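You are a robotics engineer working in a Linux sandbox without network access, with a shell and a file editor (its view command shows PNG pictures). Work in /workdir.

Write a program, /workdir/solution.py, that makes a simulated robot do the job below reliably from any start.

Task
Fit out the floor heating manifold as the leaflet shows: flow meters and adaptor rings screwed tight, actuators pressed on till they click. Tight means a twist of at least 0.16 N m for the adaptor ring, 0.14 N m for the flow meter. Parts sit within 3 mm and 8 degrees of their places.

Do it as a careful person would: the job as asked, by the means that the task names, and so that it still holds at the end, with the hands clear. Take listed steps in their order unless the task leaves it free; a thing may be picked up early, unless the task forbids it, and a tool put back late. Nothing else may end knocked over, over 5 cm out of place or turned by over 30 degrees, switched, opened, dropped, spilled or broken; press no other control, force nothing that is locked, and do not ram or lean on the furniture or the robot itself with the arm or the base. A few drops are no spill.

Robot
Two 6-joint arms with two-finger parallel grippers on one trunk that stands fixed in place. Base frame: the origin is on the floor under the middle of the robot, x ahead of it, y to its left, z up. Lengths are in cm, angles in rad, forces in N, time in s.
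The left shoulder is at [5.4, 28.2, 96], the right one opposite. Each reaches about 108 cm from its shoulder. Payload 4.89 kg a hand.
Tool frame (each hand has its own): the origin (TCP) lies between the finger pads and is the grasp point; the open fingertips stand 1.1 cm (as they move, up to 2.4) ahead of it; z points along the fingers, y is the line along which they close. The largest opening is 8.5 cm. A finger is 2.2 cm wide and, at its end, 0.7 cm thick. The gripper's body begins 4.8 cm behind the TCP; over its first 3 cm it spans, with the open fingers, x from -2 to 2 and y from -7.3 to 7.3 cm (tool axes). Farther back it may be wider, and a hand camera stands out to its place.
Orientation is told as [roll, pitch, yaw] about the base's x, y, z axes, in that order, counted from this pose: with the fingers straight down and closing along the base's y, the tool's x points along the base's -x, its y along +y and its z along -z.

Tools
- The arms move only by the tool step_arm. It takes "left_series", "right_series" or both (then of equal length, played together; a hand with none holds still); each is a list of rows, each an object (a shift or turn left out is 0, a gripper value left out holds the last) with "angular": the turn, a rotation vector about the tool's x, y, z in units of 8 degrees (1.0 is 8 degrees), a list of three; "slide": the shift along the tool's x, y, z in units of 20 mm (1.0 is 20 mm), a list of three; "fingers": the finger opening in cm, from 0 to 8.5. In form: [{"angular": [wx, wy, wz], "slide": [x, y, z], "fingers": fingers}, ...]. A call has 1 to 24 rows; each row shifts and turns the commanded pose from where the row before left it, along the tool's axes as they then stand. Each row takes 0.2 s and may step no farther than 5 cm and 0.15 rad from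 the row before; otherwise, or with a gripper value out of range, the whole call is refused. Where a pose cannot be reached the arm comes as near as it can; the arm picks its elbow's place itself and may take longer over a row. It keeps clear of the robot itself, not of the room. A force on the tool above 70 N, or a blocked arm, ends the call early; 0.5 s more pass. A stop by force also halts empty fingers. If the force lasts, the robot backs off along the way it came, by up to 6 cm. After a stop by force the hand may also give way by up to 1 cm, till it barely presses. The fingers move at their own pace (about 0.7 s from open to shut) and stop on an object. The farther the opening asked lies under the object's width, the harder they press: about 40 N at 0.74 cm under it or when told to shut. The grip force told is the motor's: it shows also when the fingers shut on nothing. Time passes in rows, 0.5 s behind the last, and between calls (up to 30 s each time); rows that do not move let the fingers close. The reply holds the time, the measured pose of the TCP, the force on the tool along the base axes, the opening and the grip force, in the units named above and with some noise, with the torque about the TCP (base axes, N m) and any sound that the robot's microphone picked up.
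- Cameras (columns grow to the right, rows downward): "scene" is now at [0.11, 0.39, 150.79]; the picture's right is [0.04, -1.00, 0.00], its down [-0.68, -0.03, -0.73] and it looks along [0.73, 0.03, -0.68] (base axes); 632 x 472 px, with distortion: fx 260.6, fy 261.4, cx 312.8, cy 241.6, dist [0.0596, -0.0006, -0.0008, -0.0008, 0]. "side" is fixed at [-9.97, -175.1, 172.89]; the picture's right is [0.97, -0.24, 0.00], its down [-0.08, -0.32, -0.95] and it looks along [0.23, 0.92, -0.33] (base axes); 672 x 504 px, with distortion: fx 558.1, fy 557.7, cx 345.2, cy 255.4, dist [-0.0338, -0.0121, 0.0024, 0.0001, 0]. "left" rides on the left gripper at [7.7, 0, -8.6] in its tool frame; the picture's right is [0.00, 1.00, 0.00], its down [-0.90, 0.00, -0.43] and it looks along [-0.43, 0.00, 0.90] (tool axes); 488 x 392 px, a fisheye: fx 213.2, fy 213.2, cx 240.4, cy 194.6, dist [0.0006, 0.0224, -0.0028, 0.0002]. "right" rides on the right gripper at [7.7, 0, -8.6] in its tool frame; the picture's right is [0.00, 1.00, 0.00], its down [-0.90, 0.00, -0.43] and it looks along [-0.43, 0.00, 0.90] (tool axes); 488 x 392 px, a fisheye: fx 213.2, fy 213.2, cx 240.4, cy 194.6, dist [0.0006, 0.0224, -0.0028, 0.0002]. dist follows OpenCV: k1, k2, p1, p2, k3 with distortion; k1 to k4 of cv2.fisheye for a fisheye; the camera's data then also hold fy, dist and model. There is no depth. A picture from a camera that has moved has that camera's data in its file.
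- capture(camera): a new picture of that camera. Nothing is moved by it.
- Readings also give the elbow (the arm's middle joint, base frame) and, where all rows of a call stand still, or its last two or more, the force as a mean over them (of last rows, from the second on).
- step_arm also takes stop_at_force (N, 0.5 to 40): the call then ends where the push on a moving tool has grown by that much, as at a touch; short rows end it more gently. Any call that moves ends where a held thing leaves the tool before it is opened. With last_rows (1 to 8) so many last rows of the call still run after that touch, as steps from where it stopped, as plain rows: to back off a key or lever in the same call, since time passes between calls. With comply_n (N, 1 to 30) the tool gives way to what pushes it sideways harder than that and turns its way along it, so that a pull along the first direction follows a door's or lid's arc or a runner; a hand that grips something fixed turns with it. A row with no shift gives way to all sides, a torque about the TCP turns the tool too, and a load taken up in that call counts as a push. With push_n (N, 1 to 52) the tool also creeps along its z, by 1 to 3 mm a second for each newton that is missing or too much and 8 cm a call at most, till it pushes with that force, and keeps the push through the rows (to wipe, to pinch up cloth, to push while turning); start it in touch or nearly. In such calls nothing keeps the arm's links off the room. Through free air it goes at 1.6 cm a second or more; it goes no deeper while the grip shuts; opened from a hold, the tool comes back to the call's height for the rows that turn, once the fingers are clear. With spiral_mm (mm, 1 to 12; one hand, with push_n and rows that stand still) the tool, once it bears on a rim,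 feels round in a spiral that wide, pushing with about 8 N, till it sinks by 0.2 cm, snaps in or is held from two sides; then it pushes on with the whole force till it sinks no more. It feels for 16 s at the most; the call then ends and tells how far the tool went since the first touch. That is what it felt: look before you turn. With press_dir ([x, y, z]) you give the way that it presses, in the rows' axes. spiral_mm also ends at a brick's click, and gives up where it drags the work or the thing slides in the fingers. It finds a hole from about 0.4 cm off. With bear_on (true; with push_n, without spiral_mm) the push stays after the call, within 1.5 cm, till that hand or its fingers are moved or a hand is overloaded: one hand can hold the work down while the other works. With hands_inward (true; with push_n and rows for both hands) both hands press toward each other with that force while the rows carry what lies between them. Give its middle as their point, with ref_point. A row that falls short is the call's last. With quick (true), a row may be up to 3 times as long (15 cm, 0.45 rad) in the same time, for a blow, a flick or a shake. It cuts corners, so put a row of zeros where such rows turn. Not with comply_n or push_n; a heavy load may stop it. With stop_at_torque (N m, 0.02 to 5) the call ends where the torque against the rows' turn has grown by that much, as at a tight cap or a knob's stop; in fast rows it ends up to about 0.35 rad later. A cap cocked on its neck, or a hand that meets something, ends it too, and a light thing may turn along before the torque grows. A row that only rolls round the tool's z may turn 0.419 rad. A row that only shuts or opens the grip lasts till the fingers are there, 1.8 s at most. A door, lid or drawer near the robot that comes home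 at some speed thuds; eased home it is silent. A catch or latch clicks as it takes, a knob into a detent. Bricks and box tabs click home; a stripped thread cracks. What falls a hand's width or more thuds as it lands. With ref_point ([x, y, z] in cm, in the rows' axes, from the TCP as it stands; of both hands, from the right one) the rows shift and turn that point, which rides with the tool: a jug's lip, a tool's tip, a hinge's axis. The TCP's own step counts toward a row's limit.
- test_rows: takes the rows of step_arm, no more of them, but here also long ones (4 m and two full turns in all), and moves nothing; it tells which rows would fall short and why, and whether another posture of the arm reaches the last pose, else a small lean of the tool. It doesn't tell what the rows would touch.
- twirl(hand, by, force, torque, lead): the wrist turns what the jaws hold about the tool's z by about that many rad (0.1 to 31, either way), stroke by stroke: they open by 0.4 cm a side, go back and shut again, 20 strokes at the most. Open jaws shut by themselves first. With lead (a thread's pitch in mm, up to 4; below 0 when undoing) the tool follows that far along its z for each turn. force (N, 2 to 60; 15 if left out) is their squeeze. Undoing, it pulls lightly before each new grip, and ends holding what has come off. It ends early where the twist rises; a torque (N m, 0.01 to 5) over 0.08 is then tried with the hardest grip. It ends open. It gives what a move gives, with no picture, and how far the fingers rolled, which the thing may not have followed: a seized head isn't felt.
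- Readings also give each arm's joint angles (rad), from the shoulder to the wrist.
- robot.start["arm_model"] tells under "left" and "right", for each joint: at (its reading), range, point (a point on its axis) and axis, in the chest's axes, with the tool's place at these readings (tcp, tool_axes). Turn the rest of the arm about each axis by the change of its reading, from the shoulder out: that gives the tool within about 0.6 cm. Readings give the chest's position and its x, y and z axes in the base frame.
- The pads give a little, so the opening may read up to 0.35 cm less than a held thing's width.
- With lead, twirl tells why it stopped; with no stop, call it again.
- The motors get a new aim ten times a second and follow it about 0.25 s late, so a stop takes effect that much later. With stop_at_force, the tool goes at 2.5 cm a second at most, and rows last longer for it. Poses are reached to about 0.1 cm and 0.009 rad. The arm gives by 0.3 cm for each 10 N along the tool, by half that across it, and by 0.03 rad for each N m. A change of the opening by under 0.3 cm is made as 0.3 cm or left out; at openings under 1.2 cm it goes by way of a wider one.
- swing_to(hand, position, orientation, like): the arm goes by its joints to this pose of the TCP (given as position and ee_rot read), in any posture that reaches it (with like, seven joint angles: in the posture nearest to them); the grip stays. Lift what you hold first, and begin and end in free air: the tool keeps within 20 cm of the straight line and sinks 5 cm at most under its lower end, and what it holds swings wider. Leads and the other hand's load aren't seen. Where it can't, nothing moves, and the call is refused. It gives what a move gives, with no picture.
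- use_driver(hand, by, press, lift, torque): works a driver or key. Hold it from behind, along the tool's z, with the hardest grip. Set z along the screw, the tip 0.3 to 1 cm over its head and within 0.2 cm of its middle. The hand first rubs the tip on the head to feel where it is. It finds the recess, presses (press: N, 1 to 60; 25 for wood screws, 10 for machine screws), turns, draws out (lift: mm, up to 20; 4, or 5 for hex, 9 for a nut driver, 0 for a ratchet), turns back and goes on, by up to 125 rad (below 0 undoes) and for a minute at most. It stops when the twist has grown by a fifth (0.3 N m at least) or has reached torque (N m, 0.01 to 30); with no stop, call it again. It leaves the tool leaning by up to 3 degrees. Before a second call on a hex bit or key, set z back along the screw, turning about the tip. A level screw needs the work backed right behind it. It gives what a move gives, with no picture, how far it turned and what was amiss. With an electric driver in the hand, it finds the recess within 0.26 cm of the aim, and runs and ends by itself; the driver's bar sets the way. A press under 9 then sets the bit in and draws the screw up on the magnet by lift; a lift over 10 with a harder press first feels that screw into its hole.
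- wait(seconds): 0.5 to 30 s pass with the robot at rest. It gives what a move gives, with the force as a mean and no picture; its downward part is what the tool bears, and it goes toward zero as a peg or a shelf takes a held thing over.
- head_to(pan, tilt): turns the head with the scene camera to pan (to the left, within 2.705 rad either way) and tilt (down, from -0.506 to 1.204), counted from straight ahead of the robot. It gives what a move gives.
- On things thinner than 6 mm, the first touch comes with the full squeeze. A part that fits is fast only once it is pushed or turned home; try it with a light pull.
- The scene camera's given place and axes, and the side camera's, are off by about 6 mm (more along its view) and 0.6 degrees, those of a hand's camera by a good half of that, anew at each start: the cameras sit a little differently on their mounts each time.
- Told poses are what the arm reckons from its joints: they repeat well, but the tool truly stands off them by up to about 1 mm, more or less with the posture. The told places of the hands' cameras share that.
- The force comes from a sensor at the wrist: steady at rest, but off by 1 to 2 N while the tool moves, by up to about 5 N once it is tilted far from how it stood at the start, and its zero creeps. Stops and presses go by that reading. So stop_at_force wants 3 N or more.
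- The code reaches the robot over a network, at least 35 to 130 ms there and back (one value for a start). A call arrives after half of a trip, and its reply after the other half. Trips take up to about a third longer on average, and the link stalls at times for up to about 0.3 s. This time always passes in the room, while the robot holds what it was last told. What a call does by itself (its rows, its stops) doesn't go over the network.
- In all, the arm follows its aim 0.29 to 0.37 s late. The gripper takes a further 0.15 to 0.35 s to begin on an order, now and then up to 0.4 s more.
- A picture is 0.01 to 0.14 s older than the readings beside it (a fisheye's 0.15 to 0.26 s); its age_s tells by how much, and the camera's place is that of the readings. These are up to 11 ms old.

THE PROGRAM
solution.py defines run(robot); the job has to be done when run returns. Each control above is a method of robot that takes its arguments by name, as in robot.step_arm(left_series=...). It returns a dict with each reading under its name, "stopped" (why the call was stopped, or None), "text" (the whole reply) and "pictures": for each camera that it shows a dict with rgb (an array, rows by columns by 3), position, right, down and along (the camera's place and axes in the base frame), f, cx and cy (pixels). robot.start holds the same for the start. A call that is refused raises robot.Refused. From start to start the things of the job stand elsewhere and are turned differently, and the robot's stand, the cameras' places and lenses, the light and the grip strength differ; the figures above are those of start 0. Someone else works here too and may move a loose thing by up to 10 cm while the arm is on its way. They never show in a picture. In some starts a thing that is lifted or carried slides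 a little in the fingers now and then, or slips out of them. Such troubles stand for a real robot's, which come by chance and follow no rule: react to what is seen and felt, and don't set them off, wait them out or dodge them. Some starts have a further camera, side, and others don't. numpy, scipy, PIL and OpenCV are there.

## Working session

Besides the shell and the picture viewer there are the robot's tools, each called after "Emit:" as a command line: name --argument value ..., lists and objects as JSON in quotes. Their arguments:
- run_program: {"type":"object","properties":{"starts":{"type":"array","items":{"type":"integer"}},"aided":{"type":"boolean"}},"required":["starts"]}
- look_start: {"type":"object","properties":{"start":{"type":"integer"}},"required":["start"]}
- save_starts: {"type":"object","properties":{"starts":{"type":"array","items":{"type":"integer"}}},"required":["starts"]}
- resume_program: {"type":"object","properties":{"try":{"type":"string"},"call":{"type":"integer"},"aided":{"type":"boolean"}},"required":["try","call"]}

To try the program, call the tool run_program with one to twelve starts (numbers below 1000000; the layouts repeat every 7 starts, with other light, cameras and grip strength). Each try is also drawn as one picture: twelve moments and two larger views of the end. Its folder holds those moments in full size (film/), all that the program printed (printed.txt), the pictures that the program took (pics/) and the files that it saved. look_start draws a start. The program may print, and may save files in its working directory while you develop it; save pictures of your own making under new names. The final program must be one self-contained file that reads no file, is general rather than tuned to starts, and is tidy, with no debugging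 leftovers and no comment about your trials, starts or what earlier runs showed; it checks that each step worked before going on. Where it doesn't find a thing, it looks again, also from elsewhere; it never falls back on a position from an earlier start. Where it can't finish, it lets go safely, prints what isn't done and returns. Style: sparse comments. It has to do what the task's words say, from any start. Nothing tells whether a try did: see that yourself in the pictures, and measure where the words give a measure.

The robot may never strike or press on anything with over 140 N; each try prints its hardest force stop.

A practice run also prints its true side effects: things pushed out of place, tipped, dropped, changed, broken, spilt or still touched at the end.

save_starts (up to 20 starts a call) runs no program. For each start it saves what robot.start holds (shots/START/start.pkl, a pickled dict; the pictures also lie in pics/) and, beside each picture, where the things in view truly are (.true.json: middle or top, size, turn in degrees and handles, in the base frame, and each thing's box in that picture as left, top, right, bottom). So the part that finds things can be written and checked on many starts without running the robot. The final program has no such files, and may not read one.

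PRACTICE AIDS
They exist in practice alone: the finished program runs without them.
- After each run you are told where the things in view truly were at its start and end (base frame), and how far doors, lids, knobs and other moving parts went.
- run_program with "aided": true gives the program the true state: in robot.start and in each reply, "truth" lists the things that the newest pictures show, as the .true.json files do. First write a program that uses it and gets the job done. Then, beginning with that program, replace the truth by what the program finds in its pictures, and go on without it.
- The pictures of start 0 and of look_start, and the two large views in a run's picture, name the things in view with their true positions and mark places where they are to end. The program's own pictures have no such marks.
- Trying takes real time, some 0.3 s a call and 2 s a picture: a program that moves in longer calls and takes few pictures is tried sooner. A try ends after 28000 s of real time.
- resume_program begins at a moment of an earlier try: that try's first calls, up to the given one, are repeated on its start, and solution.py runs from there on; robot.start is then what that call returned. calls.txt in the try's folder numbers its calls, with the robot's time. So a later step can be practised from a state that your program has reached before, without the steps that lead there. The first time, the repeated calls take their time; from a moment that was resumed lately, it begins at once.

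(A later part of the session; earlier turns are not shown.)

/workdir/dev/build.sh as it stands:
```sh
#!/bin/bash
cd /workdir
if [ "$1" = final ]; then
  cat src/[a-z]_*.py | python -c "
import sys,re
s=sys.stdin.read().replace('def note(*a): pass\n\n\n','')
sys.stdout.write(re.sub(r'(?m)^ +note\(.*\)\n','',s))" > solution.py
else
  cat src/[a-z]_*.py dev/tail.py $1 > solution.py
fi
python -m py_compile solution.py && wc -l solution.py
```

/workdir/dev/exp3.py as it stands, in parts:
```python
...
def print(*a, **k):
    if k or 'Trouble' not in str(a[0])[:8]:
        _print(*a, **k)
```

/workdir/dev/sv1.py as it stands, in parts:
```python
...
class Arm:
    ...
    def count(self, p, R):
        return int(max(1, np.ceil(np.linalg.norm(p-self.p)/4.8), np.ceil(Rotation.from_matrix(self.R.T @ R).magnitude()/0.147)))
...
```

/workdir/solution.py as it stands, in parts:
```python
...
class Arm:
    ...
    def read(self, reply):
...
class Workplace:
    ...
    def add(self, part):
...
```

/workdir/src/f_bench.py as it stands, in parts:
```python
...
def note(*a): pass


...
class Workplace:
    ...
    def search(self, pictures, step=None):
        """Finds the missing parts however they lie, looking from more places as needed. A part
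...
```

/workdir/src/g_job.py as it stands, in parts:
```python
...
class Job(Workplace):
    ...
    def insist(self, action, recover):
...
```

```bash
cd /workdir; dev/build.sh final; sed -n '/# -------- finding things/,$p' solution.py; python - <<'EOF'
import ast,re
s=open('/workdir/solution.py').read(); t=ast.parse(s)
names=set()
for n in ast.walk(t):
    if isinstance(n,(ast.FunctionDef,ast.ClassDef)): names.add(n.name)
    if isinstance(n,ast.Name) and isinstance(n.ctx,ast.Store): names.add(n.id)
    if isinstance(n,ast.alias): names.add(n.asname or n.name)
print('used once:',[x for x in names if len(re.findall(r'\b'+re.escape(x)+r'\b',s))<2])
EOF
```

```text
1480 solution.py
    # -------- finding things

    def calibrate(self, arm, overview):
        target = self.manifold @ (3, np.clip(-40 * arm.sign - self.manifold.p[1], -3, 6), 9.6)
        views = ((0, .75, 7), (0, 0, 6), (-1.5, 0, 7), (1.5, 0, 7), (.6, .5, 6), (-.6, .5, 8))
        pictures = [self.view(arm, self.viewpoint(arm, target, -yaw * arm.sign, *rest, self.obstacles()))
                    for yaw, *rest in views]
        seen, agreement = calibrate(arm, pictures + overview, self.manifold, MANIFOLD)
        if agreement < 0.55:
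            raise Trouble(f'the {arm.side} camera does not agree with the manifold')
        return seen

    def find_manifold(self, shift):
        self.manifold = None
        pictures = self.survey(shift)
        score, pose = spot_manifold(pictures, self.bench)
        if score < 0.4:
            raise Trouble('the manifold is not to be seen')
        right, left = self.arms
        self.manifold = pose
        self.manifold = self.calibrate(left, pictures[5:8:2])
        right.offset = right.offset + self.manifold.p - self.calibrate(right, pictures[4:7:2]).p
        self.on_bench = bench_map(pictures, self.grid(0))
        return pictures

    def spots(self, kind, pictures, height):
        """Where the kind's colours show at that height, apart from known things."""
        grid, scenery = self.grid(height), self.scenery()
        level, tones = np.zeros(grid.shape[:2]), tone_map(pictures, grid[self.on_bench], scenery)
        level[self.on_bench] = np.sqrt(tones[:, kind.tones].sum(1) * tones[:, ODD])
        points = [point for point in blobs(level, grid, kind.shape.radius)
                  if min(s.distance(point) for s in scenery) > 0.3]
        holes = list(self.tray @ METER_HOLES + height * Z) if kind is METERS and self.tray else []
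        return holes + points[:30]

    def is_free(self, point):
        return all(s.distance(point) > 0.5 for part in self.parts for s in part.solids)

    def add(self, part):
        self.parts.append(part)
        dials = [other.pose.p for kind in DIALS for other in self.parts if other.kind is kind
                 and other.tilt < 0.1 and other.pose.p[2] < self.bench + 1.5]
        if part.kind in DIALS and len(dials) == 2 and abs(norm(dials[1] - dials[0]) - 7) < 1:
            along = unit((dials[1] - dials[0]) * (1, 1, 0))
            axes = np.array([np.cross(along, Z), along, Z]).T
            self.tray = Pose(np.r_[np.mean(dials, 0)[:2], self.bench], axes)

    def take_stock(self, pictures):
        """Adds the parts that the pictures plainly show standing as they were laid out."""
        for kinds in (DIALS, [kind for kind in KINDS if kind not in DIALS]):
            scenery, found = self.scenery(), []
            for kind in kinds:
                for point in self.spots(kind, pictures, kind.stand + kind.band):
                    guess = Pose(point - kind.band * Z, UPRIGHT)
                    score, pose = best_shift(kind, guess, pictures, scenery, 1.4, 0.2)
                    found.append((score, Part(kind, pose)))
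            self.admit(found, 0.7)

    def poses_at(self, kind, point, step, tilts, yaws):
        """The ways in which a part may rest at the point: in the step's socket, in a hole of the tray,
        or at one of the tilts on the bench or the tray."""
        if point[2] > self.bench + 8:
            heights = np.r_[step.home, np.arange(step.rest, step.clear + 0.3, 0.6)]
            return [self.seat(step, height) for height in heights] if kind is step.kind else []
        below = np.r_[point[:2], self.bench]
        tops = {TRAY_HEIGHT * self.over_tray(point, margin) for margin in (-1, 1)}
        poses = [Pose(below + height * Z, UPRIGHT) for height in (kind.stand, *tops) if kind.stand]
        return poses + [lying(kind, below + top * Z, tilt, yaw) for top, tilt in product(tops, tilts)
                        for yaw in np.arange(1 if tilt in (UP, DOWN) else yaws) * 2 * np.pi / yaws]

    def forget(self, part):
        self.parts.remove(part)
        self.refuted.append(part)

    def doubt(self, part):
        return 0.15 * sum(other.kind is part.kind and norm(other.middle - part.middle) < 1.5
                          for other in self.refuted)

    def fits(self, kind, poses, pictures):
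        """Scores and parts, fitted to the pictures from the likeliest of the poses."""
        scenery = self.scenery()
        guesses = [best_shift(kind, pose, pictures, scenery, 1.8, 0.2) for pose in poses]
        for _, guess in sorted(guesses, key=SCORE)[-4:]:
            free = Part(kind, fit_pose(kind.shape, guess, pictures, scenery))
            for part, odds in ((free.settled(guess), 0), (free, 0.08)):
                score, _ = best_shift(kind, part.pose, pictures, scenery, 0.1, 0.1)
                yield score - odds - self.doubt(part), part

    def examine(self, point, step=None):
        """Looks closely at the point. Gives the missing part that shows best there, after its score."""
        pictures = self.close_views(point)
        if not pictures:
            return 0, None
        found = []
        for kind in self.missing():
            found += self.fits(kind, self.poses_at(kind, point, step, kind.rests, 24), pictures)
        if all(score < 0.85 for score, _ in found):
            for kind in self.missing():
                leaning = self.fits(kind, self.poses_at(kind, point, step, LEANS, 12), pictures)
                found += [(score - 0.05, part) for score, part in leaning]
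        score, part = max(found, key=SCORE, default=(0, None))
        if part and step and part.kind is step.kind and part.tilt < 0.3:
            off = part.pose.p - self.seat(step, step.rest).p
            if norm(off[:2]) < 0.4 and -1 < off[2] < 0.3:
                part.pose, part.step = self.seat(step, step.rest), step
        return score, part

    def admit(self, found, least):
        for score, part in sorted(found, key=SCORE, reverse=True):
            if score > least and part.kind in self.missing() and self.is_free(part.middle):
                self.add(part)

    def leads(self, pictures, step):
        """Scores and rough guesses for the missing parts, the likeliest first."""
        scenery, leads = self.scenery(), []
        for kind in self.missing():
            points = self.spots(kind, pictures, 2) + self.spots(kind, pictures, 4.5)[:10]
            for point in points + ([self.seat(step, 1).p] if step else []):
                guesses = [best_shift(kind, pose, pictures, scenery, 1.5, 0.3)
                           for pose in self.poses_at(kind, point, step, kind.rests, 12)]
                if guesses:
                    score, pose = max(guesses, key=SCORE)
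                    leads.append((score - self.doubt(Part(kind, pose)), Part(kind, pose)))
        return sorted(leads, key=SCORE, reverse=True)

    def search(self, pictures, step=None):
        """Finds the missing parts however they lie, looking from more places as needed. A part
        may also sit in the socket of the step, if one is given."""
        examined, found = [], []
        for more in (list, self.side_views, lambda: self.survey(4)):
            if not self.missing():
                break
            pictures = pictures + more()
            limit = len(examined) + len(STEPS) - len(self.parts) + 2
            for score, part in self.leads(pictures, step):
                fresh = all(norm(part.middle - point) > 2 for point in examined) and self.is_free(part.middle)
                if score > 0.3 and fresh and part.kind in self.missing() and len(examined) < limit:
                    examined.append(part.middle)
                    found.append(self.examine(part.middle, step))
                    self.admit(found, 0.75)
                    if SCORE(found[-1]) < 0.5:
                        self.refuted.append(part)
        self.admit(found, 0.5)

    def look_again(self, step):
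        pictures = self.survey()
        self.parts = [part for part in self.parts if part.step
                      or best_shift(part.kind, part.pose, pictures, self.scenery(part), 0.3, 0.15)[0] > 0.45]
        self.search(pictures, step)

    def locate(self, part, pictures):
        """Corrects a part's place by the pictures; says whether it is still about there."""
        shape, scenery = part.kind.shape, self.scenery(part)
        score, pose = best_shift(part.kind, part.pose, pictures, scenery, 1.0, 0.1)
        if score > 0.6:
            x, _ = adjust([0, 0], lambda x: [(picture, shape, pose + (*x, 0), scenery)
                                             for picture in pictures], (2, 1.4), 1)
            part.pose = pose + (*x, 0)
        return score > 0.6

    def sight_socket(self, step, picture):
        """How far the manifold near this socket shows off its place, for the arm as it stands."""
        arm = picture.arm
        shapes = [(shape, self.manifold @ Pose(p, UPRIGHT)) for shape, p in SOCKETS]
        shapes += [(part.kind.shape, part.pose) for part in self.parts if part.step]
        shapes = [s for s in shapes if norm((s[1].p - self.manifold @ step.socket)[:2]) < 7]
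        hiding = self.scenery()
        if arm.load:
            hiding += Part(arm.load.kind, arm.tool @ arm.hold).solids

        def sights(x):
            moved = [s._replace(pose=s.pose + (*x, 0)) for s in hiding]
            return [(picture, shape, pose + (*x, 0), moved) for shape, pose in shapes]

        x, agreement = adjust([0, 0], sights, (3, 2, 1.4), 10)
        return np.r_[x, 0] if agreement > 0.4 and norm(x) < 0.4 else np.zeros(3)

    def shows_home(self, part, pictures):
        step, scenery = part.step, self.scenery(part)
        heights = np.arange(-0.4, step.clear - step.home + 0.3, 0.05)
        scores = likeness(part.kind, self.seat(step, step.home), pictures, scenery, np.outer(heights, Z))
        return scores.max() > 0.55 and heights[scores.argmax()] < 0.28

    def free_spots(self, part):
        """Open places on the bench, well within reach and from its edge."""
        grid = self.grid(0)[::4, ::4].reshape(-1, 3)
        room = distance_transform_edt(self.on_bench, 0.5)[::4, ::4].ravel() - 1
        for solid in self.scenery(part):
            room = np.minimum(room, solid.distance(grid + solid.pose.p[2] * Z - self.bench * Z))
        worth = np.minimum(room, 9) - 0.06 * norm(grid - part.pose.p) - 0.2 * np.abs(grid[:, 0] - 70)
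        spots = []
        for point in grid[np.argsort(-worth)[:60]]:
            if all(norm(point - spot) > 7 for spot in spots):
                spots.append(point)
        return spots[:2]


# ---------------------------------------------------------------- the job

def yaws_between(first, last, pace):
    return np.linspace(first, last, int(abs(last - first) / pace) + 2)[1:]


class Job(Workplace):
    ATTEMPTS = 6
    THREAD = 6 * np.pi
    TIGHT, FIRM = 0.2, 0.35
    NUDGE, NUDGES = 0.015, 50

    def __init__(self, robot):
        super().__init__(robot)
        self.setbacks = (Trouble, robot.Refused, ValueError)
        self.way = self.reached = None

    def arm_choice(self):
        return [(0.1 * (arm is not self.active), arm) for arm in self.arms]

    def source(self, part):
        height = part.pose.p[2] - self.bench
        in_hole = part.tilt < 0.5 and (height > 7 or (height < 2.3 and self.over_tray(part.pose.p)))
        return part, self.obstacles(part), not in_hole

    # -------- carrying

    def pick(self, plan):
        arm, part, kind, width = plan.arm, plan.part, plan.part.kind, plan.grip.width
        planned = part.pose.p
        tips = plan.pick[-1] @ (fingertip(width) * Z)
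        rise = max(self.bench + 9.5 - tips[2], 5) * Z
        self.use(arm)
        self.travel(arm, plan.pick[-1] + rise, 7)
        if not self.locate(part, [arm.look()]):
            if not self.locate(part, self.close_views(part.middle, part, arm, 2)):
                self.forget(part)
                raise Trouble(f'the {kind.name} is no longer where it was')
            self.travel(arm, plan.pick[-1] + rise, 7)
        self.forget(part)
        self.way = way = [pose + (part.pose.p - planned) for pose in plan.pick]
        arm.move([way[-1] + rise], width + PLAY, rest=4)
        arm.move(way[::-1], step=0.5, stop_at_force=6)
        if arm.stopped and norm(arm.tool.p - way[0].p) > 0.25:
            raise Trouble(f'the fingers met something on their way to the {kind.name}')
        arm.grip(kind, width)
        self.refuted.remove(part)
        arm.load, arm.hold, arm.span = part, plan.grip.pose.inverse(), arm.gap
        arm.move(way[1:] + [way[-1] + 2.5 * Z], step=0.8, rest=0)

    def set_down(self, arm, way):
        if norm((arm.tool.p - way[-1].p)[:2]) > 1 and arm.tool.p[2] > way[-1].p[2] + 1:
            self.travel(arm, way[-1] + 4 * Z)
        self.way = way
        arm.move([*way[:0:-1], way[0] + -0.4 * Z], step=0.4, stop_at_force=8)
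        self.back_out(arm)

    def back_out(self, arm):
        if arm.shut:
            arm.release()
        if self.way and arm.tool.p[2] < self.way[-1].p[2]:
            arm.move(self.way[-1:], step=0.8, rest=0)
        arm.rise(5)

    def let_go(self):
        """Empties the working hand without dropping anything."""
        arm = self.active
        if arm:
            arm.span = None
            arm.play([{}] * 4)
            if arm.load and arm.gap > 0.5:
                arm.hold = arm.hold @ Pose(-2 * Z, UPRIGHT)
                self.set_down(arm, self.way)
            else:
                self.back_out(arm)

    def rearrange(self, parts):
        """Takes a part that lies badly to an open place, the right way up if one grip can do that."""
        kind, best, least = parts[0].kind, None, np.inf
        for (detour, tilt), part in product(zip((0, 1.8, 3.2), kind.rests), parts):
            if detour < least:
                goals = [lying(kind, spot, tilt, yaw) for spot in self.free_spots(part)
                         for yaw in ((0,) if tilt in (UP, DOWN) else (np.pi, np.pi / 2, -np.pi / 2))]
                grips = turning_grips(kind, part.tilt, tilt)
                plan = plan_carry(self.arm_choice(), grips, [self.source(part)], goals, self.obstacles(part))
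                if plan and plan.cost + detour < least:
                    best, least = plan, plan.cost + detour
        if not best:
            for part in parts:
                self.forget(part)
            raise Trouble(f'no {kind.name} can be got at')
        self.pick(best)
        self.set_down(best.arm, best.put)
        self.admit([self.examine(Part(kind, best.put[0] @ best.arm.hold).middle)], 0.6)

    def bring(self, step):
        kind = step.kind
        for _ in range(5):
            parts = [part for part in self.parts if part.kind is kind and not part.step]
            if not parts:
                raise Trouble(f'no {kind.name} is to be seen')
            ready = [part for part in parts if part.tilt < 0.15 or UP not in kind.rests]
            grips = [grip for grip in socket_grips(kind)
                     if all(lean_and_height(kind, grip, part.tilt)[1] > 0.25 for part in ready)]
            plan = plan_carry(self.arm_choice(), grips, [self.source(part) for part in ready],
                              [self.seat(step, step.rest)], self.obstacles(socket=step.socket))
            if plan:
                self.pick(plan)
                return self.put(step, plan)
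            self.rearrange(parts)
        raise Trouble(f'the {kind.name} does not come to lie well')

    def put(self, step, plan):
        arm, part, kind = plan.arm, plan.part, step.kind
        clear = (step.clear - step.rest + 0.4) * Z
        try:
            self.travel(arm, plan.put[0] + clear + 1.1 * Z)
        finally:
            if norm((arm.tool.p - plan.put[0].p)[:2]) < 5:
                self.reached = step
        picture = arm.look()
        slide, agreement = slide_in_hand(picture, kind, arm.hold)
        if agreement < 0.4:
            raise Trouble(f'the {kind.name} has turned in the fingers')
        tool = plan.put[0] + self.sight_socket(step, picture) + -slide * Z
        arm.clicked = False
        arm.move([tool + clear, tool + -0.6 * Z], step=0.3, stop_at_force=8)
        if arm.tool.p[2] > tool.p[2] + 0.28:
            arm.push_down(12, 8, spiral_mm=4)
        if arm.tool.p[2] > tool.p[2] + 0.4 + max(slide, 0):
            raise Trouble(f'the {kind.name} did not go in')
        arm.release()
        part.pose, part.step = self.seat(step, step.rest), step
        self.parts.append(part)
        arm.rise(5)
        return part

    # -------- fastening

    def close_in(self, part):
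        """Brings the open fingers round a seated part. Gives the arm, the span of yaws in which it
        can turn, and the tool's pose by yaw and by the part's height."""
        step = part.step
        arm, grip, low, high = plan_strokes(self.arm_choice(), part.kind, self.seat(step, step.home),
                                            self.obstacles(part, step.socket))
        shift = np.zeros(3)

        def tool(yaw, height):
            return spun(self.seat(step, height), yaw) @ grip + shift

        self.use(arm)
        self.way = None
        self.travel(arm, tool((low + high) / 2, step.rest + 5), part.kind.width + PLAY)
        shift = self.sight_socket(step, arm.look())
        arm.move([tool((low + high) / 2, step.rest)], step=0.5, stop_at_force=6)
        if arm.stopped:
            raise Trouble(f'the fingers met something beside the {part.kind.name}')
        return arm, low, high, tool

    def screw(self, part):
        step, axis = part.step, part.pose.p
        arm, low, high, tool = self.close_in(part)
        yaw, turned, twists = (low + high) / 2, 0.0, [0]
        for _ in range(int(2.5 * self.THREAD / (high - low)) + 2):
            height = np.interp(turned, (0, self.THREAD), (step.rest, step.home))
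            arm.move([tool(y, height) for y in yaws_between(yaw, high, 0.146)], chained=True)
            idle = arm.twist(axis)
            arm.grip(part.kind)
            near_end = turned + high - low > self.THREAD - 1.5
            arm.move([tool(y, height - 0.4) for y in yaws_between(high, low, 0.07 if near_end else 0.146)],
                     chained=True, stop_at_torque=0.15)
            yaw = high + rotation(arm.tool.R @ tool(high, 0).R.T)[2]
            turned += high - yaw
            twists = [0] if arm.stopped else []
            while 0 < len(twists) < self.NUDGES and max(twists) < self.FIRM and yaw > low:
                yaw -= self.NUDGE
                arm.move([tool(yaw, height - 0.2)], rest=3, chained=True)
                twists.append(arm.twist(axis) - idle)
            arm.fingers(part.kind.width + PLAY)
            if max(twists, default=0) > (self.TIGHT if len(twists) == self.NUDGES else self.FIRM):
                arm.rise(5)
                return
        raise Trouble(f'the {part.kind.name} does not get tight')

    def press(self, part):
        if any(arm.clicked for arm in self.arms):
            return
        top = part.pose @ ((part.kind.shape.height + fingertip(0)) * Z)
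        arm = max(self.arms, key=lambda a: a.slack(Pose(top, FLIP)) + 5 * (a is self.active))
        tool = Pose(top, attitude(arm.heading(top), 0))
        self.use(arm)
        self.travel(arm, tool + 3 * Z, 0)
        arm.move([tool + self.sight_socket(part.step, arm.look()) + -0.6 * Z], step=0.3, stop_at_force=5)
        for force in (34, 50):
            if not arm.clicked:
                arm.push_down(force, 12)
        arm.rise(5)
        if not arm.clicked:
            self.tug(part)

    def tug(self, part):
        arm, low, high, tool = self.close_in(part)
        idle = arm.force[2]
        arm.grip(part.kind)
        arm.move([tool((low + high) / 2, part.step.rest + 0.35)], step=0.2, chained=True)
        holds = arm.force[2] < idle - 3
        arm.move([tool((low + high) / 2, part.step.rest)], step=0.2, chained=True)
        self.back_out(arm)
        if not holds:
            raise Trouble(f'the {part.kind.name} has not clicked on')

    # -------- the whole

    def feel_for(self, part):
        self.forget(part)
        arm = self.close_in(part)[0]
        arm.grip(part.kind)
        self.back_out(arm)
        self.parts.append(self.refuted.pop())

    def fit(self, step):
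        part = next((part for part in self.parts if part.step is step), None)
        if part:
            self.feel_for(part)
        else:
            part = self.bring(step)
        if step.kind in (METERS, RINGS):
            self.screw(part)
        elif step.kind is ACTUATORS:
            self.press(part)
        part.pose = self.seat(step, step.home)
        if not (self.shows_home(part, [self.active.look()])
                or self.shows_home(part, self.close_views(part.middle, part, self.active))):
            raise Trouble(f'the {step.kind.name} does not sit right')

    def recover(self, step):
        self.parts = [part for part in self.parts if part.step is not step]
        self.look_again(step if self.reached is step else None)

    def insist(self, action, recover):
        for attempt in range(self.ATTEMPTS):
            try:
                if attempt:
                    self.let_go()
                    recover()
                return action(attempt)
            except self.setbacks as trouble:
                print(f'Trouble: {trouble}.')
        raise Trouble('the trouble does not go away')

    def run(self):
        to_do = list(STEPS)
        try:
            pictures = self.insist(lambda attempt: self.find_manifold((0, -4, 4)[attempt % 3]), list)
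            self.take_stock(pictures)
            self.insist(lambda _: self.search(pictures), list)
            while to_do:
                for arm in self.arms:
                    arm.clicked = False
                self.insist(lambda _: self.fit(to_do[0]), lambda: self.recover(to_do[0]))
                to_do.pop(0)
        except Trouble:
            print('Not fitted: ' + ', '.join(step.kind.name for step in to_do) + '.')
            with suppress(*self.setbacks):
                self.let_go()
        with suppress(*self.setbacks):
            self.use(None)


def run(robot):
    Job(robot).run()
used once: ['__matmul__', '__add__']
```

```bash
cd /workdir; python - <<'EOF'
def sub(p,a,b):
    s=open(p).read(); assert s.count(a)==1,(p,a,s.count(a)); open(p,'w').write(s.replace(a,b))
g='src/g_job.py'; f='src/f_bench.py'
sub(g,"def insist(self, action, recover):","def insist(self, action, recover=lambda: None):")
sub(g,"[attempt % 3]), list)","[attempt % 3]))")
sub(g,"self.search(pictures), list)","self.search(pictures))")
sub(g,"        except Trouble:\n            print('Not fitted","        except self.setbacks:\n            print('Not fitted")
sub(f,"for more in (list, self.side_views","for more in (lambda: [], self.side_views")
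EOF
dev/build.sh final; cp -r src /tmp/src_v3; cp solution.py /tmp/final_v3.py; grep -c "note(\|open(\|truth" solution.py
```

```text
1480 solution.py
0
```

Emit:
run_program --starts '[101,102,103,104,105,106,107,108,109,110,111,112]'

```text
start 101: the program ran to its end; ended at 1733 s after 744 calls; force stops 0; side effects: none; picture: runs/022_start101/film.png
truly, at the start (base frame, cm): valve insert middle [67.7, 36.3, 75.5], turned -84.0 degrees; locking collar middle [84.7, -17.8, 75.1], turned -74.0 degrees; valve insert middle [72.3, 31.1, 75.5], turned -107.0 degrees; locking collar middle [76.5, -18.4, 75.1], turned -87.0 degrees; valve insert middle [68.0, 11.5, 75.5], turned -105.0 degrees; locking collar middle [73.9, -23.3, 75.1], turned -88.0 degrees; red thermometer middle [87.4, -36.0, 76.2], turned -94.0 degrees; blue thermometer middle [87.8, -29.0, 76.2], turned -94.0 degrees; adaptor ring middle [82.3, 42.9, 74.9], turned -63.0 degrees; zone actuator middle [99.6, 29.5, 76.6], turned -102.0 degrees; flow meter middle [93.5, -27.3, 78.8], turned -94.0 degrees; adaptor ring middle [77.9, 34.9, 74.9], turned -73.0 degrees; zone actuator middle [86.5, 34.1, 76.6], turned -91.0 degrees; flow meter middle [93.1, -32.8, 78.8], turned -94.0 degrees; adaptor ring middle [72.2, 17.7, 74.9], turned -66.0 degrees; zone actuator middle [88.9, 24.1, 76.6], turned -52.0 degrees
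truly, at the end (base frame, cm): valve insert middle [79.5, 4.5, 83.5], turned -114.0 degrees; locking collar middle [90.6, -1.5, 86.4], turned -4.0 degrees; valve insert middle [79.5, -1.5, 83.5], turned -128.0 degrees; locking collar middle [90.5, -7.5, 86.4], turned -76.0 degrees; valve insert middle [79.5, -7.5, 83.5], turned -115.0 degrees; locking collar middle [90.5, 4.5, 86.4], turned -10.0 degrees; red thermometer middle [90.4, 10.5, 85.8], turned -94.0 degrees; blue thermometer middle [79.5, 10.5, 83.8], turned -33.0 degrees; adaptor ring middle [79.5, -1.5, 83.4], turned -102.0 degrees; zone actuator middle [79.5, 4.5, 86.2], turned -142.0 degrees; flow meter middle [90.5, -7.5, 87.4], turned -54.0 degrees; adaptor ring middle [79.5, 4.5, 83.4], turned -98.0 degrees; zone actuator middle [79.5, -7.5, 86.2], turned -121.0 degrees; flow meter middle [90.5, 4.5, 87.4], turned -44.0 degrees; adaptor ring middle [79.5, -7.5, 83.4], turned -86.0 degrees; zone actuator middle [79.5, -1.5, 86.2], turned -62.0 degrees
Trouble: the locking collar slipped out of the fingers.
Trouble: the actuator is no longer where it was.

start 102: the program ran to its end; ended at 1550 s after 649 calls; force stops 0; side effects: none; picture: runs/022_start102/film.png
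truly, at the start (base frame, cm): valve insert middle [73.7, 26.2, 75.5], turned -115.0 degrees; locking collar middle [64.7, -31.8, 75.1], turned -82.0 degrees; valve insert middle [74.8, 19.1, 75.5], turned -84.0 degrees; locking collar middle [77.5, -27.6, 75.1], turned -64.0 degrees; locking collar middle [79.9, -35.6, 75.1], turned -102.0 degrees; red thermometer middle [91.3, -41.3, 76.2], turned -95.0 degrees; blue thermometer middle [91.9, -34.3, 76.2], turned -95.0 degrees; adaptor ring middle [87.4, 20.7, 74.9], turned -79.0 degrees; zone actuator middle [88.2, 30.2, 76.6], turned -79.0 degrees; flow meter middle [97.5, -32.8, 78.8], turned -95.0 degrees; adaptor ring middle [74.0, 9.6, 74.9], turned -111.0 degrees; zone actuator middle [98.4, 18.9, 76.6], turned -118.0 degrees; flow meter middle [97.1, -38.3, 78.8], turned -95.0 degrees; adaptor ring middle [82.0, 9.7, 74.9], turned -115.0 degrees; zone actuator middle [88.6, 10.3, 76.6], turned -93.0 degrees; flow meter middle [96.6, -43.8, 78.8], turned -95.0 degrees
truly, at the end (base frame, cm): valve insert middle [79.5, -11.5, 83.5], turned -145.0 degrees; locking collar middle [90.5, -17.6, 86.4], turned -52.0 degrees; valve insert middle [79.5, -17.5, 83.5], turned -105.0 degrees; locking collar middle [90.5, -5.5, 86.4], turned -75.0 degrees; locking collar middle [90.5, -11.6, 86.4], turned -52.0 degrees; red thermometer middle [90.5, 0.4, 85.8], turned -35.0 degrees; blue thermometer middle [79.5, 0.5, 83.8], turned -35.0 degrees; adaptor ring middle [79.5, -11.5, 83.4], turned -98.0 degrees; zone actuator middle [79.5, -17.5, 86.2], turned -109.0 degrees; flow meter middle [90.5, -5.5, 87.4], turned -55.0 degrees; adaptor ring middle [79.5, -17.5, 83.4], turned -101.0 degrees; zone actuator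 middle [79.5, -11.5, 86.2], turned -149.0 degrees; flow meter middle [90.5, -11.5, 87.4], turned -86.0 degrees; adaptor ring middle [79.5, -5.5, 83.4], turned -125.0 degrees; zone actuator middle [79.5, -5.5, 86.2], turned -73.0 degrees; flow meter middle [90.5, -17.5, 87.4], turned -115.0 degrees

start 103: the program ran to its end; ended at 1594 s after 660 calls; force stops 0; side effects: none; picture: runs/022_start103/film.png
truly, at the start (base frame, cm): valve insert middle [74.2, 13.1, 75.5], turned -112.0 degrees; locking collar middle [77.7, -38.4, 75.1], turned -87.0 degrees; valve insert middle [82.4, -3.2, 75.5], turned -56.0 degrees; locking collar middle [65.3, -40.1, 75.1], turned -74.0 degrees; valve insert middle [67.5, 3.0, 75.5], turned -60.0 degrees; locking collar middle [78.9, -59.3, 75.1], turned -98.0 degrees; red thermometer middle [88.1, -47.7, 76.2], turned -71.0 degrees; blue thermometer middle [85.8, -41.1, 76.2], turned -71.0 degrees; adaptor ring middle [67.7, 15.5, 74.9], turned -62.0 degrees; zone actuator middle [90.0, 21.8, 76.6], turned -71.0 degrees; flow meter middle [90.3, -37.4, 78.8], turned -71.0 degrees; adaptor ring middle [86.2, 10.6, 74.9], turned -93.0 degrees; zone actuator middle [97.3, 14.0, 76.6], turned -64.0 degrees; flow meter middle [92.1, -42.6, 78.8], turned -71.0 degrees; adaptor ring middle [74.7, 7.5, 74.9], turned -100.0 degrees; zone actuator middle [90.7, 1.2, 76.6], turned -96.0 degrees
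truly, at the end (base frame, cm): valve insert middle [79.5, -27.5, 83.5], turned -138.0 degrees; locking collar middle [90.5, -15.6, 86.4], turned -107.0 degrees; valve insert middle [79.5, -15.5, 83.5], turned -166.0 degrees; locking collar middle [90.5, -27.5, 86.4], turned -33.0 degrees; locking collar middle [90.5, -21.5, 86.4], turned -33.0 degrees; red thermometer middle [90.5, -9.5, 85.8], turned -21.0 degrees; blue thermometer middle [79.5, -9.5, 83.8], turned -10.0 degrees; adaptor ring middle [79.5, -21.5, 83.4], turned -83.0 degrees; zone actuator middle [79.5, -21.5, 86.2], turned -111.0 degrees; flow meter middle [90.5, -15.5, 87.4], turned 179.0 degrees; adaptor ring middle [79.5, -15.5, 83.4], turned -113.0 degrees; zone actuator middle [79.5, -27.5, 86.2], turned -93.0 degrees; flow meter middle [90.5, -21.5, 87.4], turned -20.0 degrees; adaptor ring middle [79.5, -27.5, 83.4], turned -130.0 degrees; zone actuator middle [79.5, -15.5, 86.2], turned -66.0 degrees; flow meter middle [90.5, -27.5, 87.4], turned -51.0 degrees
Trouble: the fingers missed the locking collar.

start 104: the program ran to its end; ended at 1451 s after 639 calls; force stops 0; side effects: none; picture: runs/022_start104/film.png
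truly, at the start (base frame, cm): valve insert middle [65.4, 31.7, 75.5], turned -105.0 degrees; locking collar middle [67.7, -10.9, 75.1], turned -98.0 degrees; valve insert middle [67.2, 16.9, 75.5], turned -56.0 degrees; locking collar middle [69.7, -17.8, 75.1], turned -70.0 degrees; valve insert middle [74.4, 17.9, 75.5], turned -64.0 degrees; locking collar middle [80.5, -22.6, 75.1], turned -66.0 degrees; red thermometer middle [90.3, -25.6, 76.2], turned -127.0 degrees; blue thermometer middle [94.4, -20.0, 76.2], turned -127.0 degrees; adaptor ring middle [74.0, 43.7, 74.9], turned -67.0 degrees; zone actuator middle [89.3, 39.9, 76.6], turned -98.0 degrees; flow meter middle [100.0, -21.7, 78.8], turned -127.0 degrees; adaptor ring middle [76.1, 32.2, 74.9], turned -85.0 degrees; zone actuator middle [88.6, 33.2, 76.6], turned -112.0 degrees; flow meter middle [96.8, -26.1, 78.8], turned -127.0 degrees; adaptor ring middle [69.7, 24.0, 74.9], turned -76.0 degrees; zone actuator middle [97.3, 26.8, 76.6], turned -69.0 degrees
truly, at the end (base frame, cm): valve insert middle [79.5, 4.5, 83.5], turned -125.0 degrees; locking collar middle [90.5, -1.6, 86.4], turned -69.0 degrees; valve insert middle [79.5, -7.5, 83.5], turned -66.0 degrees; locking collar middle [90.5, -7.5, 86.4], turned -50.0 degrees; valve insert middle [79.5, -1.5, 83.5], turned -74.0 degrees; locking collar middle [90.6, 4.4, 86.4], turned -27.0 degrees; red thermometer middle [90.5, 10.4, 85.8], turned -137.0 degrees; blue thermometer middle [79.5, 10.4, 83.8], turned -47.0 degrees; adaptor ring middle [79.5, -7.5, 83.4], turned -115.0 degrees; zone actuator middle [79.5, -1.5, 86.2], turned -148.0 degrees; flow meter middle [90.5, 4.5, 87.4], turned -77.0 degrees; adaptor ring middle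 [79.5, -1.5, 83.4], turned -116.0 degrees; zone actuator middle [79.5, -7.5, 86.2], turned -142.0 degrees; flow meter middle [90.5, -1.5, 87.4], turned -87.0 degrees; adaptor ring middle [79.5, 4.5, 83.4], turned -86.0 degrees; zone actuator middle [79.5, 4.5, 86.2], turned -109.0 degrees

start 105: the program ran to its end; ended at 1473 s after 634 calls; force stops 0; side effects: none; picture: runs/022_start105/film.png
truly, at the start (base frame, cm): valve insert middle [72.6, 37.0, 75.5], turned -69.0 degrees; locking collar middle [80.4, -22.7, 75.1], turned -83.0 degrees; valve insert middle [64.1, 27.3, 75.5], turned -83.0 degrees; locking collar middle [73.1, -26.3, 75.1], turned -100.0 degrees; valve insert middle [73.1, 10.7, 75.5], turned -54.0 degrees; locking collar middle [68.3, -33.7, 75.1], turned -51.0 degrees; red thermometer middle [92.7, -26.7, 76.2], turned -101.0 degrees; blue thermometer middle [94.0, -19.9, 76.2], turned -101.0 degrees; adaptor ring middle [73.2, 43.7, 74.9], turned -122.0 degrees; zone actuator middle [94.7, 29.6, 76.6], turned -71.0 degrees; flow meter middle [99.8, -18.9, 78.8], turned -101.0 degrees; adaptor ring middle [72.0, 26.7, 74.9], turned -103.0 degrees; zone actuator middle [90.1, 36.6, 76.6], turned -111.0 degrees; flow meter middle [98.8, -24.3, 78.8], turned -101.0 degrees; adaptor ring middle [81.3, 19.7, 74.9], turned -63.0 degrees; zone actuator middle [86.3, 29.2, 76.6], turned -91.0 degrees
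truly, at the end (base frame, cm): locking collar middle [90.6, 4.4, 86.4], turned -32.0 degrees; locking collar middle [90.4, -7.5, 86.4], turned -58.0 degrees; locking collar middle [90.5, -1.5, 86.4], turned -2.0 degrees; red thermometer middle [90.5, 10.5, 85.8], turned -111.0 degrees; blue thermometer middle [79.5, 10.5, 83.8], turned -10.0 degrees; adaptor ring middle [79.5, -1.5, 83.4], turned -162.0 degrees; zone actuator middle [79.5, 4.5, 86.2], turned -109.0 degrees; flow meter middle [90.5, 4.5, 87.4], turned -60.0 degrees; adaptor ring middle [79.5, -7.5, 83.4], turned -133.0 degrees; zone actuator middle [79.5, -1.5, 86.2], turned -161.0 degrees; flow meter middle [90.5, -1.5, 87.4], turned -81.0 degrees; adaptor ring middle [79.5, 4.5, 83.4], turned -153.0 degrees; zone actuator middle [79.5, -7.5, 86.2], turned -121.0 degrees; flow meter middle [90.5, -7.5, 87.4], turned -110.0 degrees

start 106: the program ran to its end; ended at 1472 s after 606 calls; force stops 0; side effects: none; picture: runs/022_start106/film.png
truly, at the start (base frame, cm): valve insert middle [73.5, 49.5, 75.5], turned -106.0 degrees; locking collar middle [71.3, -4.0, 75.1], turned -69.0 degrees; valve insert middle [66.3, 36.3, 75.5], turned -73.0 degrees; locking collar middle [68.6, -12.9, 75.1], turned -84.0 degrees; valve insert middle [67.8, 23.2, 75.5], turned -68.0 degrees; locking collar middle [72.4, -28.3, 75.1], turned -98.0 degrees; red thermometer middle [79.5, -22.1, 76.2], turned -103.0 degrees; blue thermometer middle [81.1, -15.2, 76.2], turned -103.0 degrees; adaptor ring middle [85.0, 51.1, 74.9], turned -103.0 degrees; zone actuator middle [96.5, 37.2, 76.6], turned -58.0 degrees; flow meter middle [86.9, -14.5, 78.8], turned -103.0 degrees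; adaptor ring middle [79.4, 44.4, 74.9], turned -107.0 degrees; zone actuator middle [92.4, 46.6, 76.6], turned -86.0 degrees; flow meter middle [85.7, -19.8, 78.8], turned -103.0 degrees; adaptor ring middle [73.4, 34.3, 74.9], turned -108.0 degrees; zone actuator middle [83.6, 24.9, 76.6], turned -67.0 degrees
truly, at the end (base frame, cm): valve insert middle [79.5, 2.4, 83.5], turned -147.0 degrees; locking collar middle [90.5, 8.5, 86.4], turned -78.0 degrees; valve insert middle [79.5, 8.4, 83.5], turned -103.0 degrees; locking collar middle [90.5, 2.5, 86.4], turned -104.0 degrees; valve insert middle [79.6, 14.5, 83.5], turned -78.0 degrees; locking collar middle [90.5, 14.5, 86.4], turned -98.0 degrees; red thermometer middle [90.5, 20.4, 85.8], turned -92.0 degrees; blue thermometer middle [79.5, 20.5, 83.8], turned -113.0 degrees; adaptor ring middle [79.5, 8.5, 83.4], turned -132.0 degrees; zone actuator middle [79.5, 8.5, 86.2], turned -107.0 degrees; flow meter middle [90.5, 8.5, 87.4], turned -82.0 degrees; adaptor ring middle [79.5, 2.5, 83.4], turned -138.0 degrees; zone actuator middle [79.5, 2.5, 86.2], turned -116.0 degrees; flow meter middle [90.5, 14.5, 87.4], turned -83.0 degrees; adaptor ring middle [79.5, 14.5, 83.4], turned -118.0 degrees; zone actuator middle [79.5, 14.5, 86.2], turned -107.0 degrees

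start 107: the program ran to its end; ended at 1630 s after 711 calls; force stops 0; side effects: none; picture: runs/022_start107/film.png
truly, at the start (base frame, cm): valve insert middle [73.7, 33.1, 75.5], turned -104.0 degrees; locking collar middle [71.3, -13.6, 75.1], turned -115.0 degrees; valve insert middle [72.7, 25.2, 75.5], turned -127.0 degrees; locking collar middle [77.0, -21.7, 75.1], turned -71.0 degrees; valve insert middle [73.5, 13.0, 75.5], turned -76.0 degrees; locking collar middle [69.1, -24.8, 75.1], turned -61.0 degrees; red thermometer middle [88.8, -35.0, 76.2], turned -70.0 degrees; blue thermometer middle [86.4, -28.5, 76.2], turned -70.0 degrees; adaptor ring middle [70.8, 40.4, 74.9], turned -115.0 degrees; zone actuator middle [86.7, 41.4, 76.6], turned -56.0 degrees; flow meter middle [90.9, -24.7, 78.8], turned -70.0 degrees; adaptor ring middle [79.6, 36.4, 74.9], turned -98.0 degrees; zone actuator middle [100.1, 26.9, 76.6], turned -71.0 degrees; flow meter middle [92.8, -29.9, 78.8], turned -70.0 degrees; adaptor ring middle [67.2, 16.4, 74.9], turned -63.0 degrees; zone actuator middle [86.5, 29.9, 76.6], turned -78.0 degrees
truly, at the end (base frame, cm): locking collar middle [90.6, -7.5, 86.4], turned -95.0 degrees; locking collar middle [90.5, 4.4, 86.4], turned -20.0 degrees; locking collar middle [90.5, -1.6, 86.4], turned -10.0 degrees; red thermometer middle [90.5, 10.4, 85.8], turned -80.0 degrees; blue thermometer middle [79.5, 10.4, 83.8], turned -8.0 degrees; adaptor ring middle [79.5, -7.5, 83.4], turned -154.0 degrees; zone actuator middle [79.5, 4.5, 86.2], turned 70.0 degrees; flow meter middle [90.5, -7.5, 87.4], turned -51.0 degrees; adaptor ring middle [79.5, 4.5, 83.4], turned -118.0 degrees; zone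 actuator middle [79.5, -1.5, 86.2], turned -111.0 degrees; flow meter middle [90.5, -1.5, 87.4], turned -20.0 degrees; adaptor ring middle [79.5, -1.5, 83.4], turned -86.0 degrees; zone actuator middle [79.5, -7.5, 86.2], turned -108.0 degrees; flow meter middle [90.5, 4.5, 87.4], turned -18.0 degrees
Trouble: the actuator slipped out of the fingers.

start 108: the program ran to its end; ended at 1466 s after 628 calls; force stops 0; side effects: none; picture: runs/022_start108/film.png
truly, at the start (base frame, cm): valve insert middle [67.7, 36.3, 75.5], turned -84.0 degrees; locking collar middle [84.7, -17.8, 75.1], turned -74.0 degrees; valve insert middle [72.3, 31.0, 75.5], turned -107.0 degrees; locking collar middle [76.4, -18.4, 75.1], turned -87.0 degrees; valve insert middle [68.0, 11.5, 75.5], turned -105.0 degrees; locking collar middle [73.9, -23.4, 75.1], turned -88.0 degrees; red thermometer middle [87.4, -36.0, 76.2], turned -94.0 degrees; blue thermometer middle [87.8, -29.0, 76.2], turned -94.0 degrees; adaptor ring middle [82.3, 42.9, 74.9], turned -63.0 degrees; zone actuator middle [99.6, 29.5, 76.6], turned -102.0 degrees; flow meter middle [93.4, -27.4, 78.8], turned -94.0 degrees; adaptor ring middle [78.0, 34.8, 74.9], turned -73.0 degrees; zone actuator middle [86.5, 34.1, 76.6], turned -91.0 degrees; flow meter middle [93.1, -32.8, 78.8], turned -94.0 degrees; adaptor ring middle [72.2, 17.7, 74.9], turned -66.0 degrees; zone actuator middle [88.9, 24.1, 76.6], turned -52.0 degrees
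truly, at the end (base frame, cm): locking collar middle [90.5, 4.5, 86.4], turned -93.0 degrees; locking collar middle [90.6, -1.5, 86.4], turned -57.0 degrees; locking collar middle [90.5, -7.6, 86.4], turned -59.0 degrees; red thermometer middle [90.5, 10.5, 85.8], turned -94.0 degrees; blue thermometer middle [79.5, 10.4, 83.8], turned -33.0 degrees; adaptor ring middle [79.5, -1.5, 83.4], turned -103.0 degrees; zone actuator middle [79.5, 4.5, 86.2], turned -142.0 degrees; flow meter middle [90.5, -7.5, 87.4], turned -53.0 degrees; adaptor ring middle [79.5, 4.5, 83.4], turned -83.0 degrees; zone actuator middle [79.5, -7.5, 86.2], turned -121.0 degrees; flow meter middle [90.5, 4.5, 87.4], turned -35.0 degrees; adaptor ring middle [79.5, -7.5, 83.4], turned -87.0 degrees; zone actuator middle [79.5, -1.5, 86.2], turned -63.0 degrees; flow meter middle [90.5, -1.5, 87.4], turned -81.0 degrees

start 109: the program ran to its end; ended at 1487 s after 647 calls; force stops 0; side effects: none; picture: runs/022_start109/film.png
truly, at the start (base frame, cm): valve insert middle [73.7, 26.2, 75.5], turned -115.0 degrees; locking collar middle [64.7, -31.8, 75.1], turned -82.0 degrees; valve insert middle [74.8, 19.2, 75.5], turned -84.0 degrees; locking collar middle [77.5, -27.6, 75.1], turned -64.0 degrees; locking collar middle [79.9, -35.6, 75.1], turned -102.0 degrees; red thermometer middle [91.3, -41.3, 76.2], turned -95.0 degrees; blue thermometer middle [91.9, -34.3, 76.2], turned -95.0 degrees; adaptor ring middle [87.4, 20.7, 74.9], turned -79.0 degrees; zone actuator middle [88.2, 30.2, 76.6], turned -79.0 degrees; flow meter middle [97.6, -32.8, 78.8], turned -95.0 degrees; adaptor ring middle [74.0, 9.6, 74.9], turned -111.0 degrees; zone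 actuator middle [98.4, 18.9, 76.6], turned -118.0 degrees; flow meter middle [97.1, -38.3, 78.8], turned -95.0 degrees; adaptor ring middle [82.0, 9.8, 74.9], turned -115.0 degrees; zone actuator middle [88.6, 10.4, 76.6], turned -93.0 degrees; flow meter middle [96.6, -43.7, 78.8], turned -95.0 degrees
truly, at the end (base frame, cm): locking collar middle [90.5, -17.6, 86.4], turned -52.0 degrees; locking collar middle [90.6, -5.5, 86.4], turned -75.0 degrees; locking collar middle [90.5, -11.6, 86.4], turned -52.0 degrees; red thermometer middle [90.5, 0.5, 85.8], turned -35.0 degrees; blue thermometer middle [79.5, 0.5, 83.8], turned -35.0 degrees; adaptor ring middle [79.5, -11.5, 83.4], turned -99.0 degrees; zone actuator middle [79.5, -17.5, 86.2], turned -109.0 degrees; flow meter middle [90.5, -5.5, 87.4], turned -55.0 degrees; adaptor ring middle [79.5, -17.5, 83.4], turned -101.0 degrees; zone actuator middle [79.5, -11.5, 86.2], turned -149.0 degrees; flow meter middle [90.5, -11.5, 87.4], turned -85.0 degrees; adaptor ring middle [79.5, -5.5, 83.4], turned -65.0 degrees; zone actuator middle [79.5, -5.5, 86.2], turned -74.0 degrees; flow meter middle [90.5, -17.5, 87.4], turned -45.0 degrees

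start 110: the program ran to its end; ended at 1528 s after 627 calls; force stops 0; side effects: none; picture: runs/022_start110/film.png
truly, at the start (base frame, cm): valve insert middle [74.2, 13.0, 75.5], turned -112.0 degrees; locking collar middle [77.7, -38.4, 75.1], turned -87.0 degrees; valve insert middle [82.4, -3.2, 75.5], turned -56.0 degrees; locking collar middle [65.3, -40.1, 75.1], turned -74.0 degrees; valve insert middle [67.5, 3.0, 75.5], turned -60.0 degrees; locking collar middle [78.9, -59.3, 75.1], turned -98.0 degrees; red thermometer middle [88.1, -47.8, 76.2], turned -71.0 degrees; blue thermometer middle [85.8, -41.1, 76.2], turned -71.0 degrees; adaptor ring middle [67.7, 15.4, 74.9], turned -62.0 degrees; zone actuator middle [90.0, 21.7, 76.6], turned -72.0 degrees; flow meter middle [90.3, -37.5, 78.8], turned -71.0 degrees; adaptor ring middle [86.2, 10.5, 74.9], turned -93.0 degrees; zone actuator middle [97.3, 13.9, 76.6], turned -64.0 degrees; flow meter middle [92.1, -42.7, 78.8], turned -71.0 degrees; adaptor ring middle [74.7, 7.5, 74.9], turned -100.0 degrees; zone actuator middle [90.7, 1.2, 76.6], turned -97.0 degrees
truly, at the end (base frame, cm): valve insert middle [79.5, -27.5, 83.5], turned -142.0 degrees; locking collar middle [90.5, -15.6, 86.4], turned -107.0 degrees; valve insert middle [79.5, -15.5, 83.5], turned -156.0 degrees; locking collar middle [90.5, -27.5, 86.4], turned -33.0 degrees; valve insert middle [79.4, -21.5, 83.5], turned -80.0 degrees; locking collar middle [90.5, -21.6, 86.4], turned -49.0 degrees; red thermometer middle [90.5, -9.6, 85.8], turned -21.0 degrees; blue thermometer middle [79.5, -9.6, 83.8], turned -11.0 degrees; adaptor ring middle [79.5, -21.5, 83.4], turned -82.0 degrees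; zone actuator middle [79.5, -21.5, 86.2], turned -110.0 degrees; flow meter middle [90.5, -15.5, 87.4], turned 179.0 degrees; adaptor ring middle [79.5, -15.5, 83.4], turned -113.0 degrees; zone actuator middle [79.5, -27.5, 86.2], turned -94.0 degrees; flow meter middle [90.5, -21.5, 87.4], turned -21.0 degrees; adaptor ring middle [79.5, -27.5, 83.4], turned -130.0 degrees; zone actuator middle [79.5, -15.5, 86.2], turned -66.0 degrees

start 111: the program ran to its end; ended at 1507 s after 618 calls; force stops 0; side effects: none; picture: runs/022_start111/film.png
truly, at the start (base frame, cm): valve insert middle [65.4, 31.7, 75.5], turned -105.0 degrees; locking collar middle [67.7, -10.9, 75.1], turned -98.0 degrees; valve insert middle [67.2, 16.9, 75.5], turned -56.0 degrees; locking collar middle [69.7, -17.8, 75.1], turned -70.0 degrees; valve insert middle [74.4, 17.9, 75.5], turned -64.0 degrees; locking collar middle [80.5, -22.6, 75.1], turned -66.0 degrees; red thermometer middle [90.3, -25.6, 76.2], turned -127.0 degrees; blue thermometer middle [94.4, -20.0, 76.2], turned -127.0 degrees; adaptor ring middle [74.0, 43.7, 74.9], turned -67.0 degrees; zone actuator middle [89.3, 39.9, 76.6], turned -98.0 degrees; flow meter middle [100.0, -21.7, 78.8], turned -127.0 degrees; adaptor ring middle [76.1, 32.2, 74.9], turned -85.0 degrees; zone actuator middle [88.6, 33.2, 76.6], turned -112.0 degrees; flow meter middle [96.8, -26.1, 78.8], turned -127.0 degrees; adaptor ring middle [69.7, 24.0, 74.9], turned -76.0 degrees; zone actuator middle [97.3, 26.8, 76.6], turned -69.0 degrees
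truly, at the end (base frame, cm): valve insert middle [79.5, 4.5, 83.5], turned -125.0 degrees; locking collar middle [90.5, -1.6, 86.4], turned -69.0 degrees; valve insert middle [79.6, -7.5, 83.5], turned -66.0 degrees; locking collar middle [90.5, -7.5, 86.4], turned -50.0 degrees; valve insert middle [79.6, -1.6, 83.5], turned -74.0 degrees; locking collar middle [90.5, 4.5, 86.4], turned -26.0 degrees; red thermometer middle [90.5, 10.5, 85.8], turned -137.0 degrees; blue thermometer middle [79.5, 10.4, 83.8], turned -46.0 degrees; adaptor ring middle [79.5, -7.5, 83.4], turned -107.0 degrees; zone actuator middle [79.5, -1.5, 86.2], turned -148.0 degrees; flow meter middle [90.5, 4.5, 87.4], turned -77.0 degrees; adaptor ring middle [79.5, -1.5, 83.4], turned -118.0 degrees; zone actuator middle [79.5, -7.5, 86.2], turned -142.0 degrees; flow meter middle [90.5, -1.5, 87.4], turned -87.0 degrees; adaptor ring middle [79.5, 4.5, 83.4], turned -87.0 degrees; zone actuator middle [79.5, 4.5, 86.2], turned -109.0 degrees

start 112: the program ran to its end; ended at 1610 s after 687 calls; force stops 0; side effects: none; picture: runs/022_start112/film.png
truly, at the start (base frame, cm): valve insert middle [72.6, 37.0, 75.5], turned -69.0 degrees; locking collar middle [80.4, -22.7, 75.1], turned -83.0 degrees; valve insert middle [64.1, 27.3, 75.5], turned -83.0 degrees; locking collar middle [73.1, -26.3, 75.1], turned -100.0 degrees; valve insert middle [73.1, 10.7, 75.5], turned -54.0 degrees; locking collar middle [68.3, -33.7, 75.1], turned -51.0 degrees; red thermometer middle [92.7, -26.7, 76.2], turned -101.0 degrees; blue thermometer middle [94.0, -19.9, 76.2], turned -101.0 degrees; adaptor ring middle [73.2, 43.7, 74.9], turned -122.0 degrees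; zone actuator middle [94.7, 29.6, 76.6], turned -71.0 degrees; flow meter middle [99.8, -18.9, 78.8], turned -101.0 degrees; adaptor ring middle [72.0, 26.7, 74.9], turned -103.0 degrees; zone actuator middle [90.1, 36.6, 76.6], turned -111.0 degrees; flow meter middle [98.8, -24.3, 78.8], turned -101.0 degrees; adaptor ring middle [81.3, 19.7, 74.9], turned -63.0 degrees; zone actuator middle [86.3, 29.2, 76.6], turned -91.0 degrees
truly, at the end (base frame, cm): valve insert middle [79.5, 4.5, 83.5], turned -99.0 degrees; locking collar middle [90.6, 4.5, 86.4], turned -32.0 degrees; valve insert middle [79.5, -1.5, 83.5], turned -103.0 degrees; locking collar middle [90.5, -7.5, 86.4], turned -70.0 degrees; valve insert middle [79.5, -7.5, 83.5], turned -65.0 degrees; locking collar middle [90.5, -1.6, 86.4], turned -2.0 degrees; red thermometer middle [90.5, 10.4, 85.8], turned -111.0 degrees; blue thermometer middle [79.5, 10.4, 83.8], turned -10.0 degrees; adaptor ring middle [79.5, -1.5, 83.4], turned -162.0 degrees; zone actuator middle [79.5, 4.5, 86.2], turned -111.0 degrees; flow meter middle [90.5, 4.5, 87.4], turned -61.0 degrees; adaptor ring middle [79.5, -7.5, 83.4], turned -133.0 degrees; zone actuator middle [79.5, -1.5, 86.2], turned -161.0 degrees; flow meter middle [90.5, -1.5, 87.4], turned -80.0 degrees; adaptor ring middle [79.5, 4.5, 83.4], turned -153.0 degrees; zone actuator middle [79.5, -7.5, 86.2], turned -121.0 degrees
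Trouble: the fingers missed the valve insert.
```

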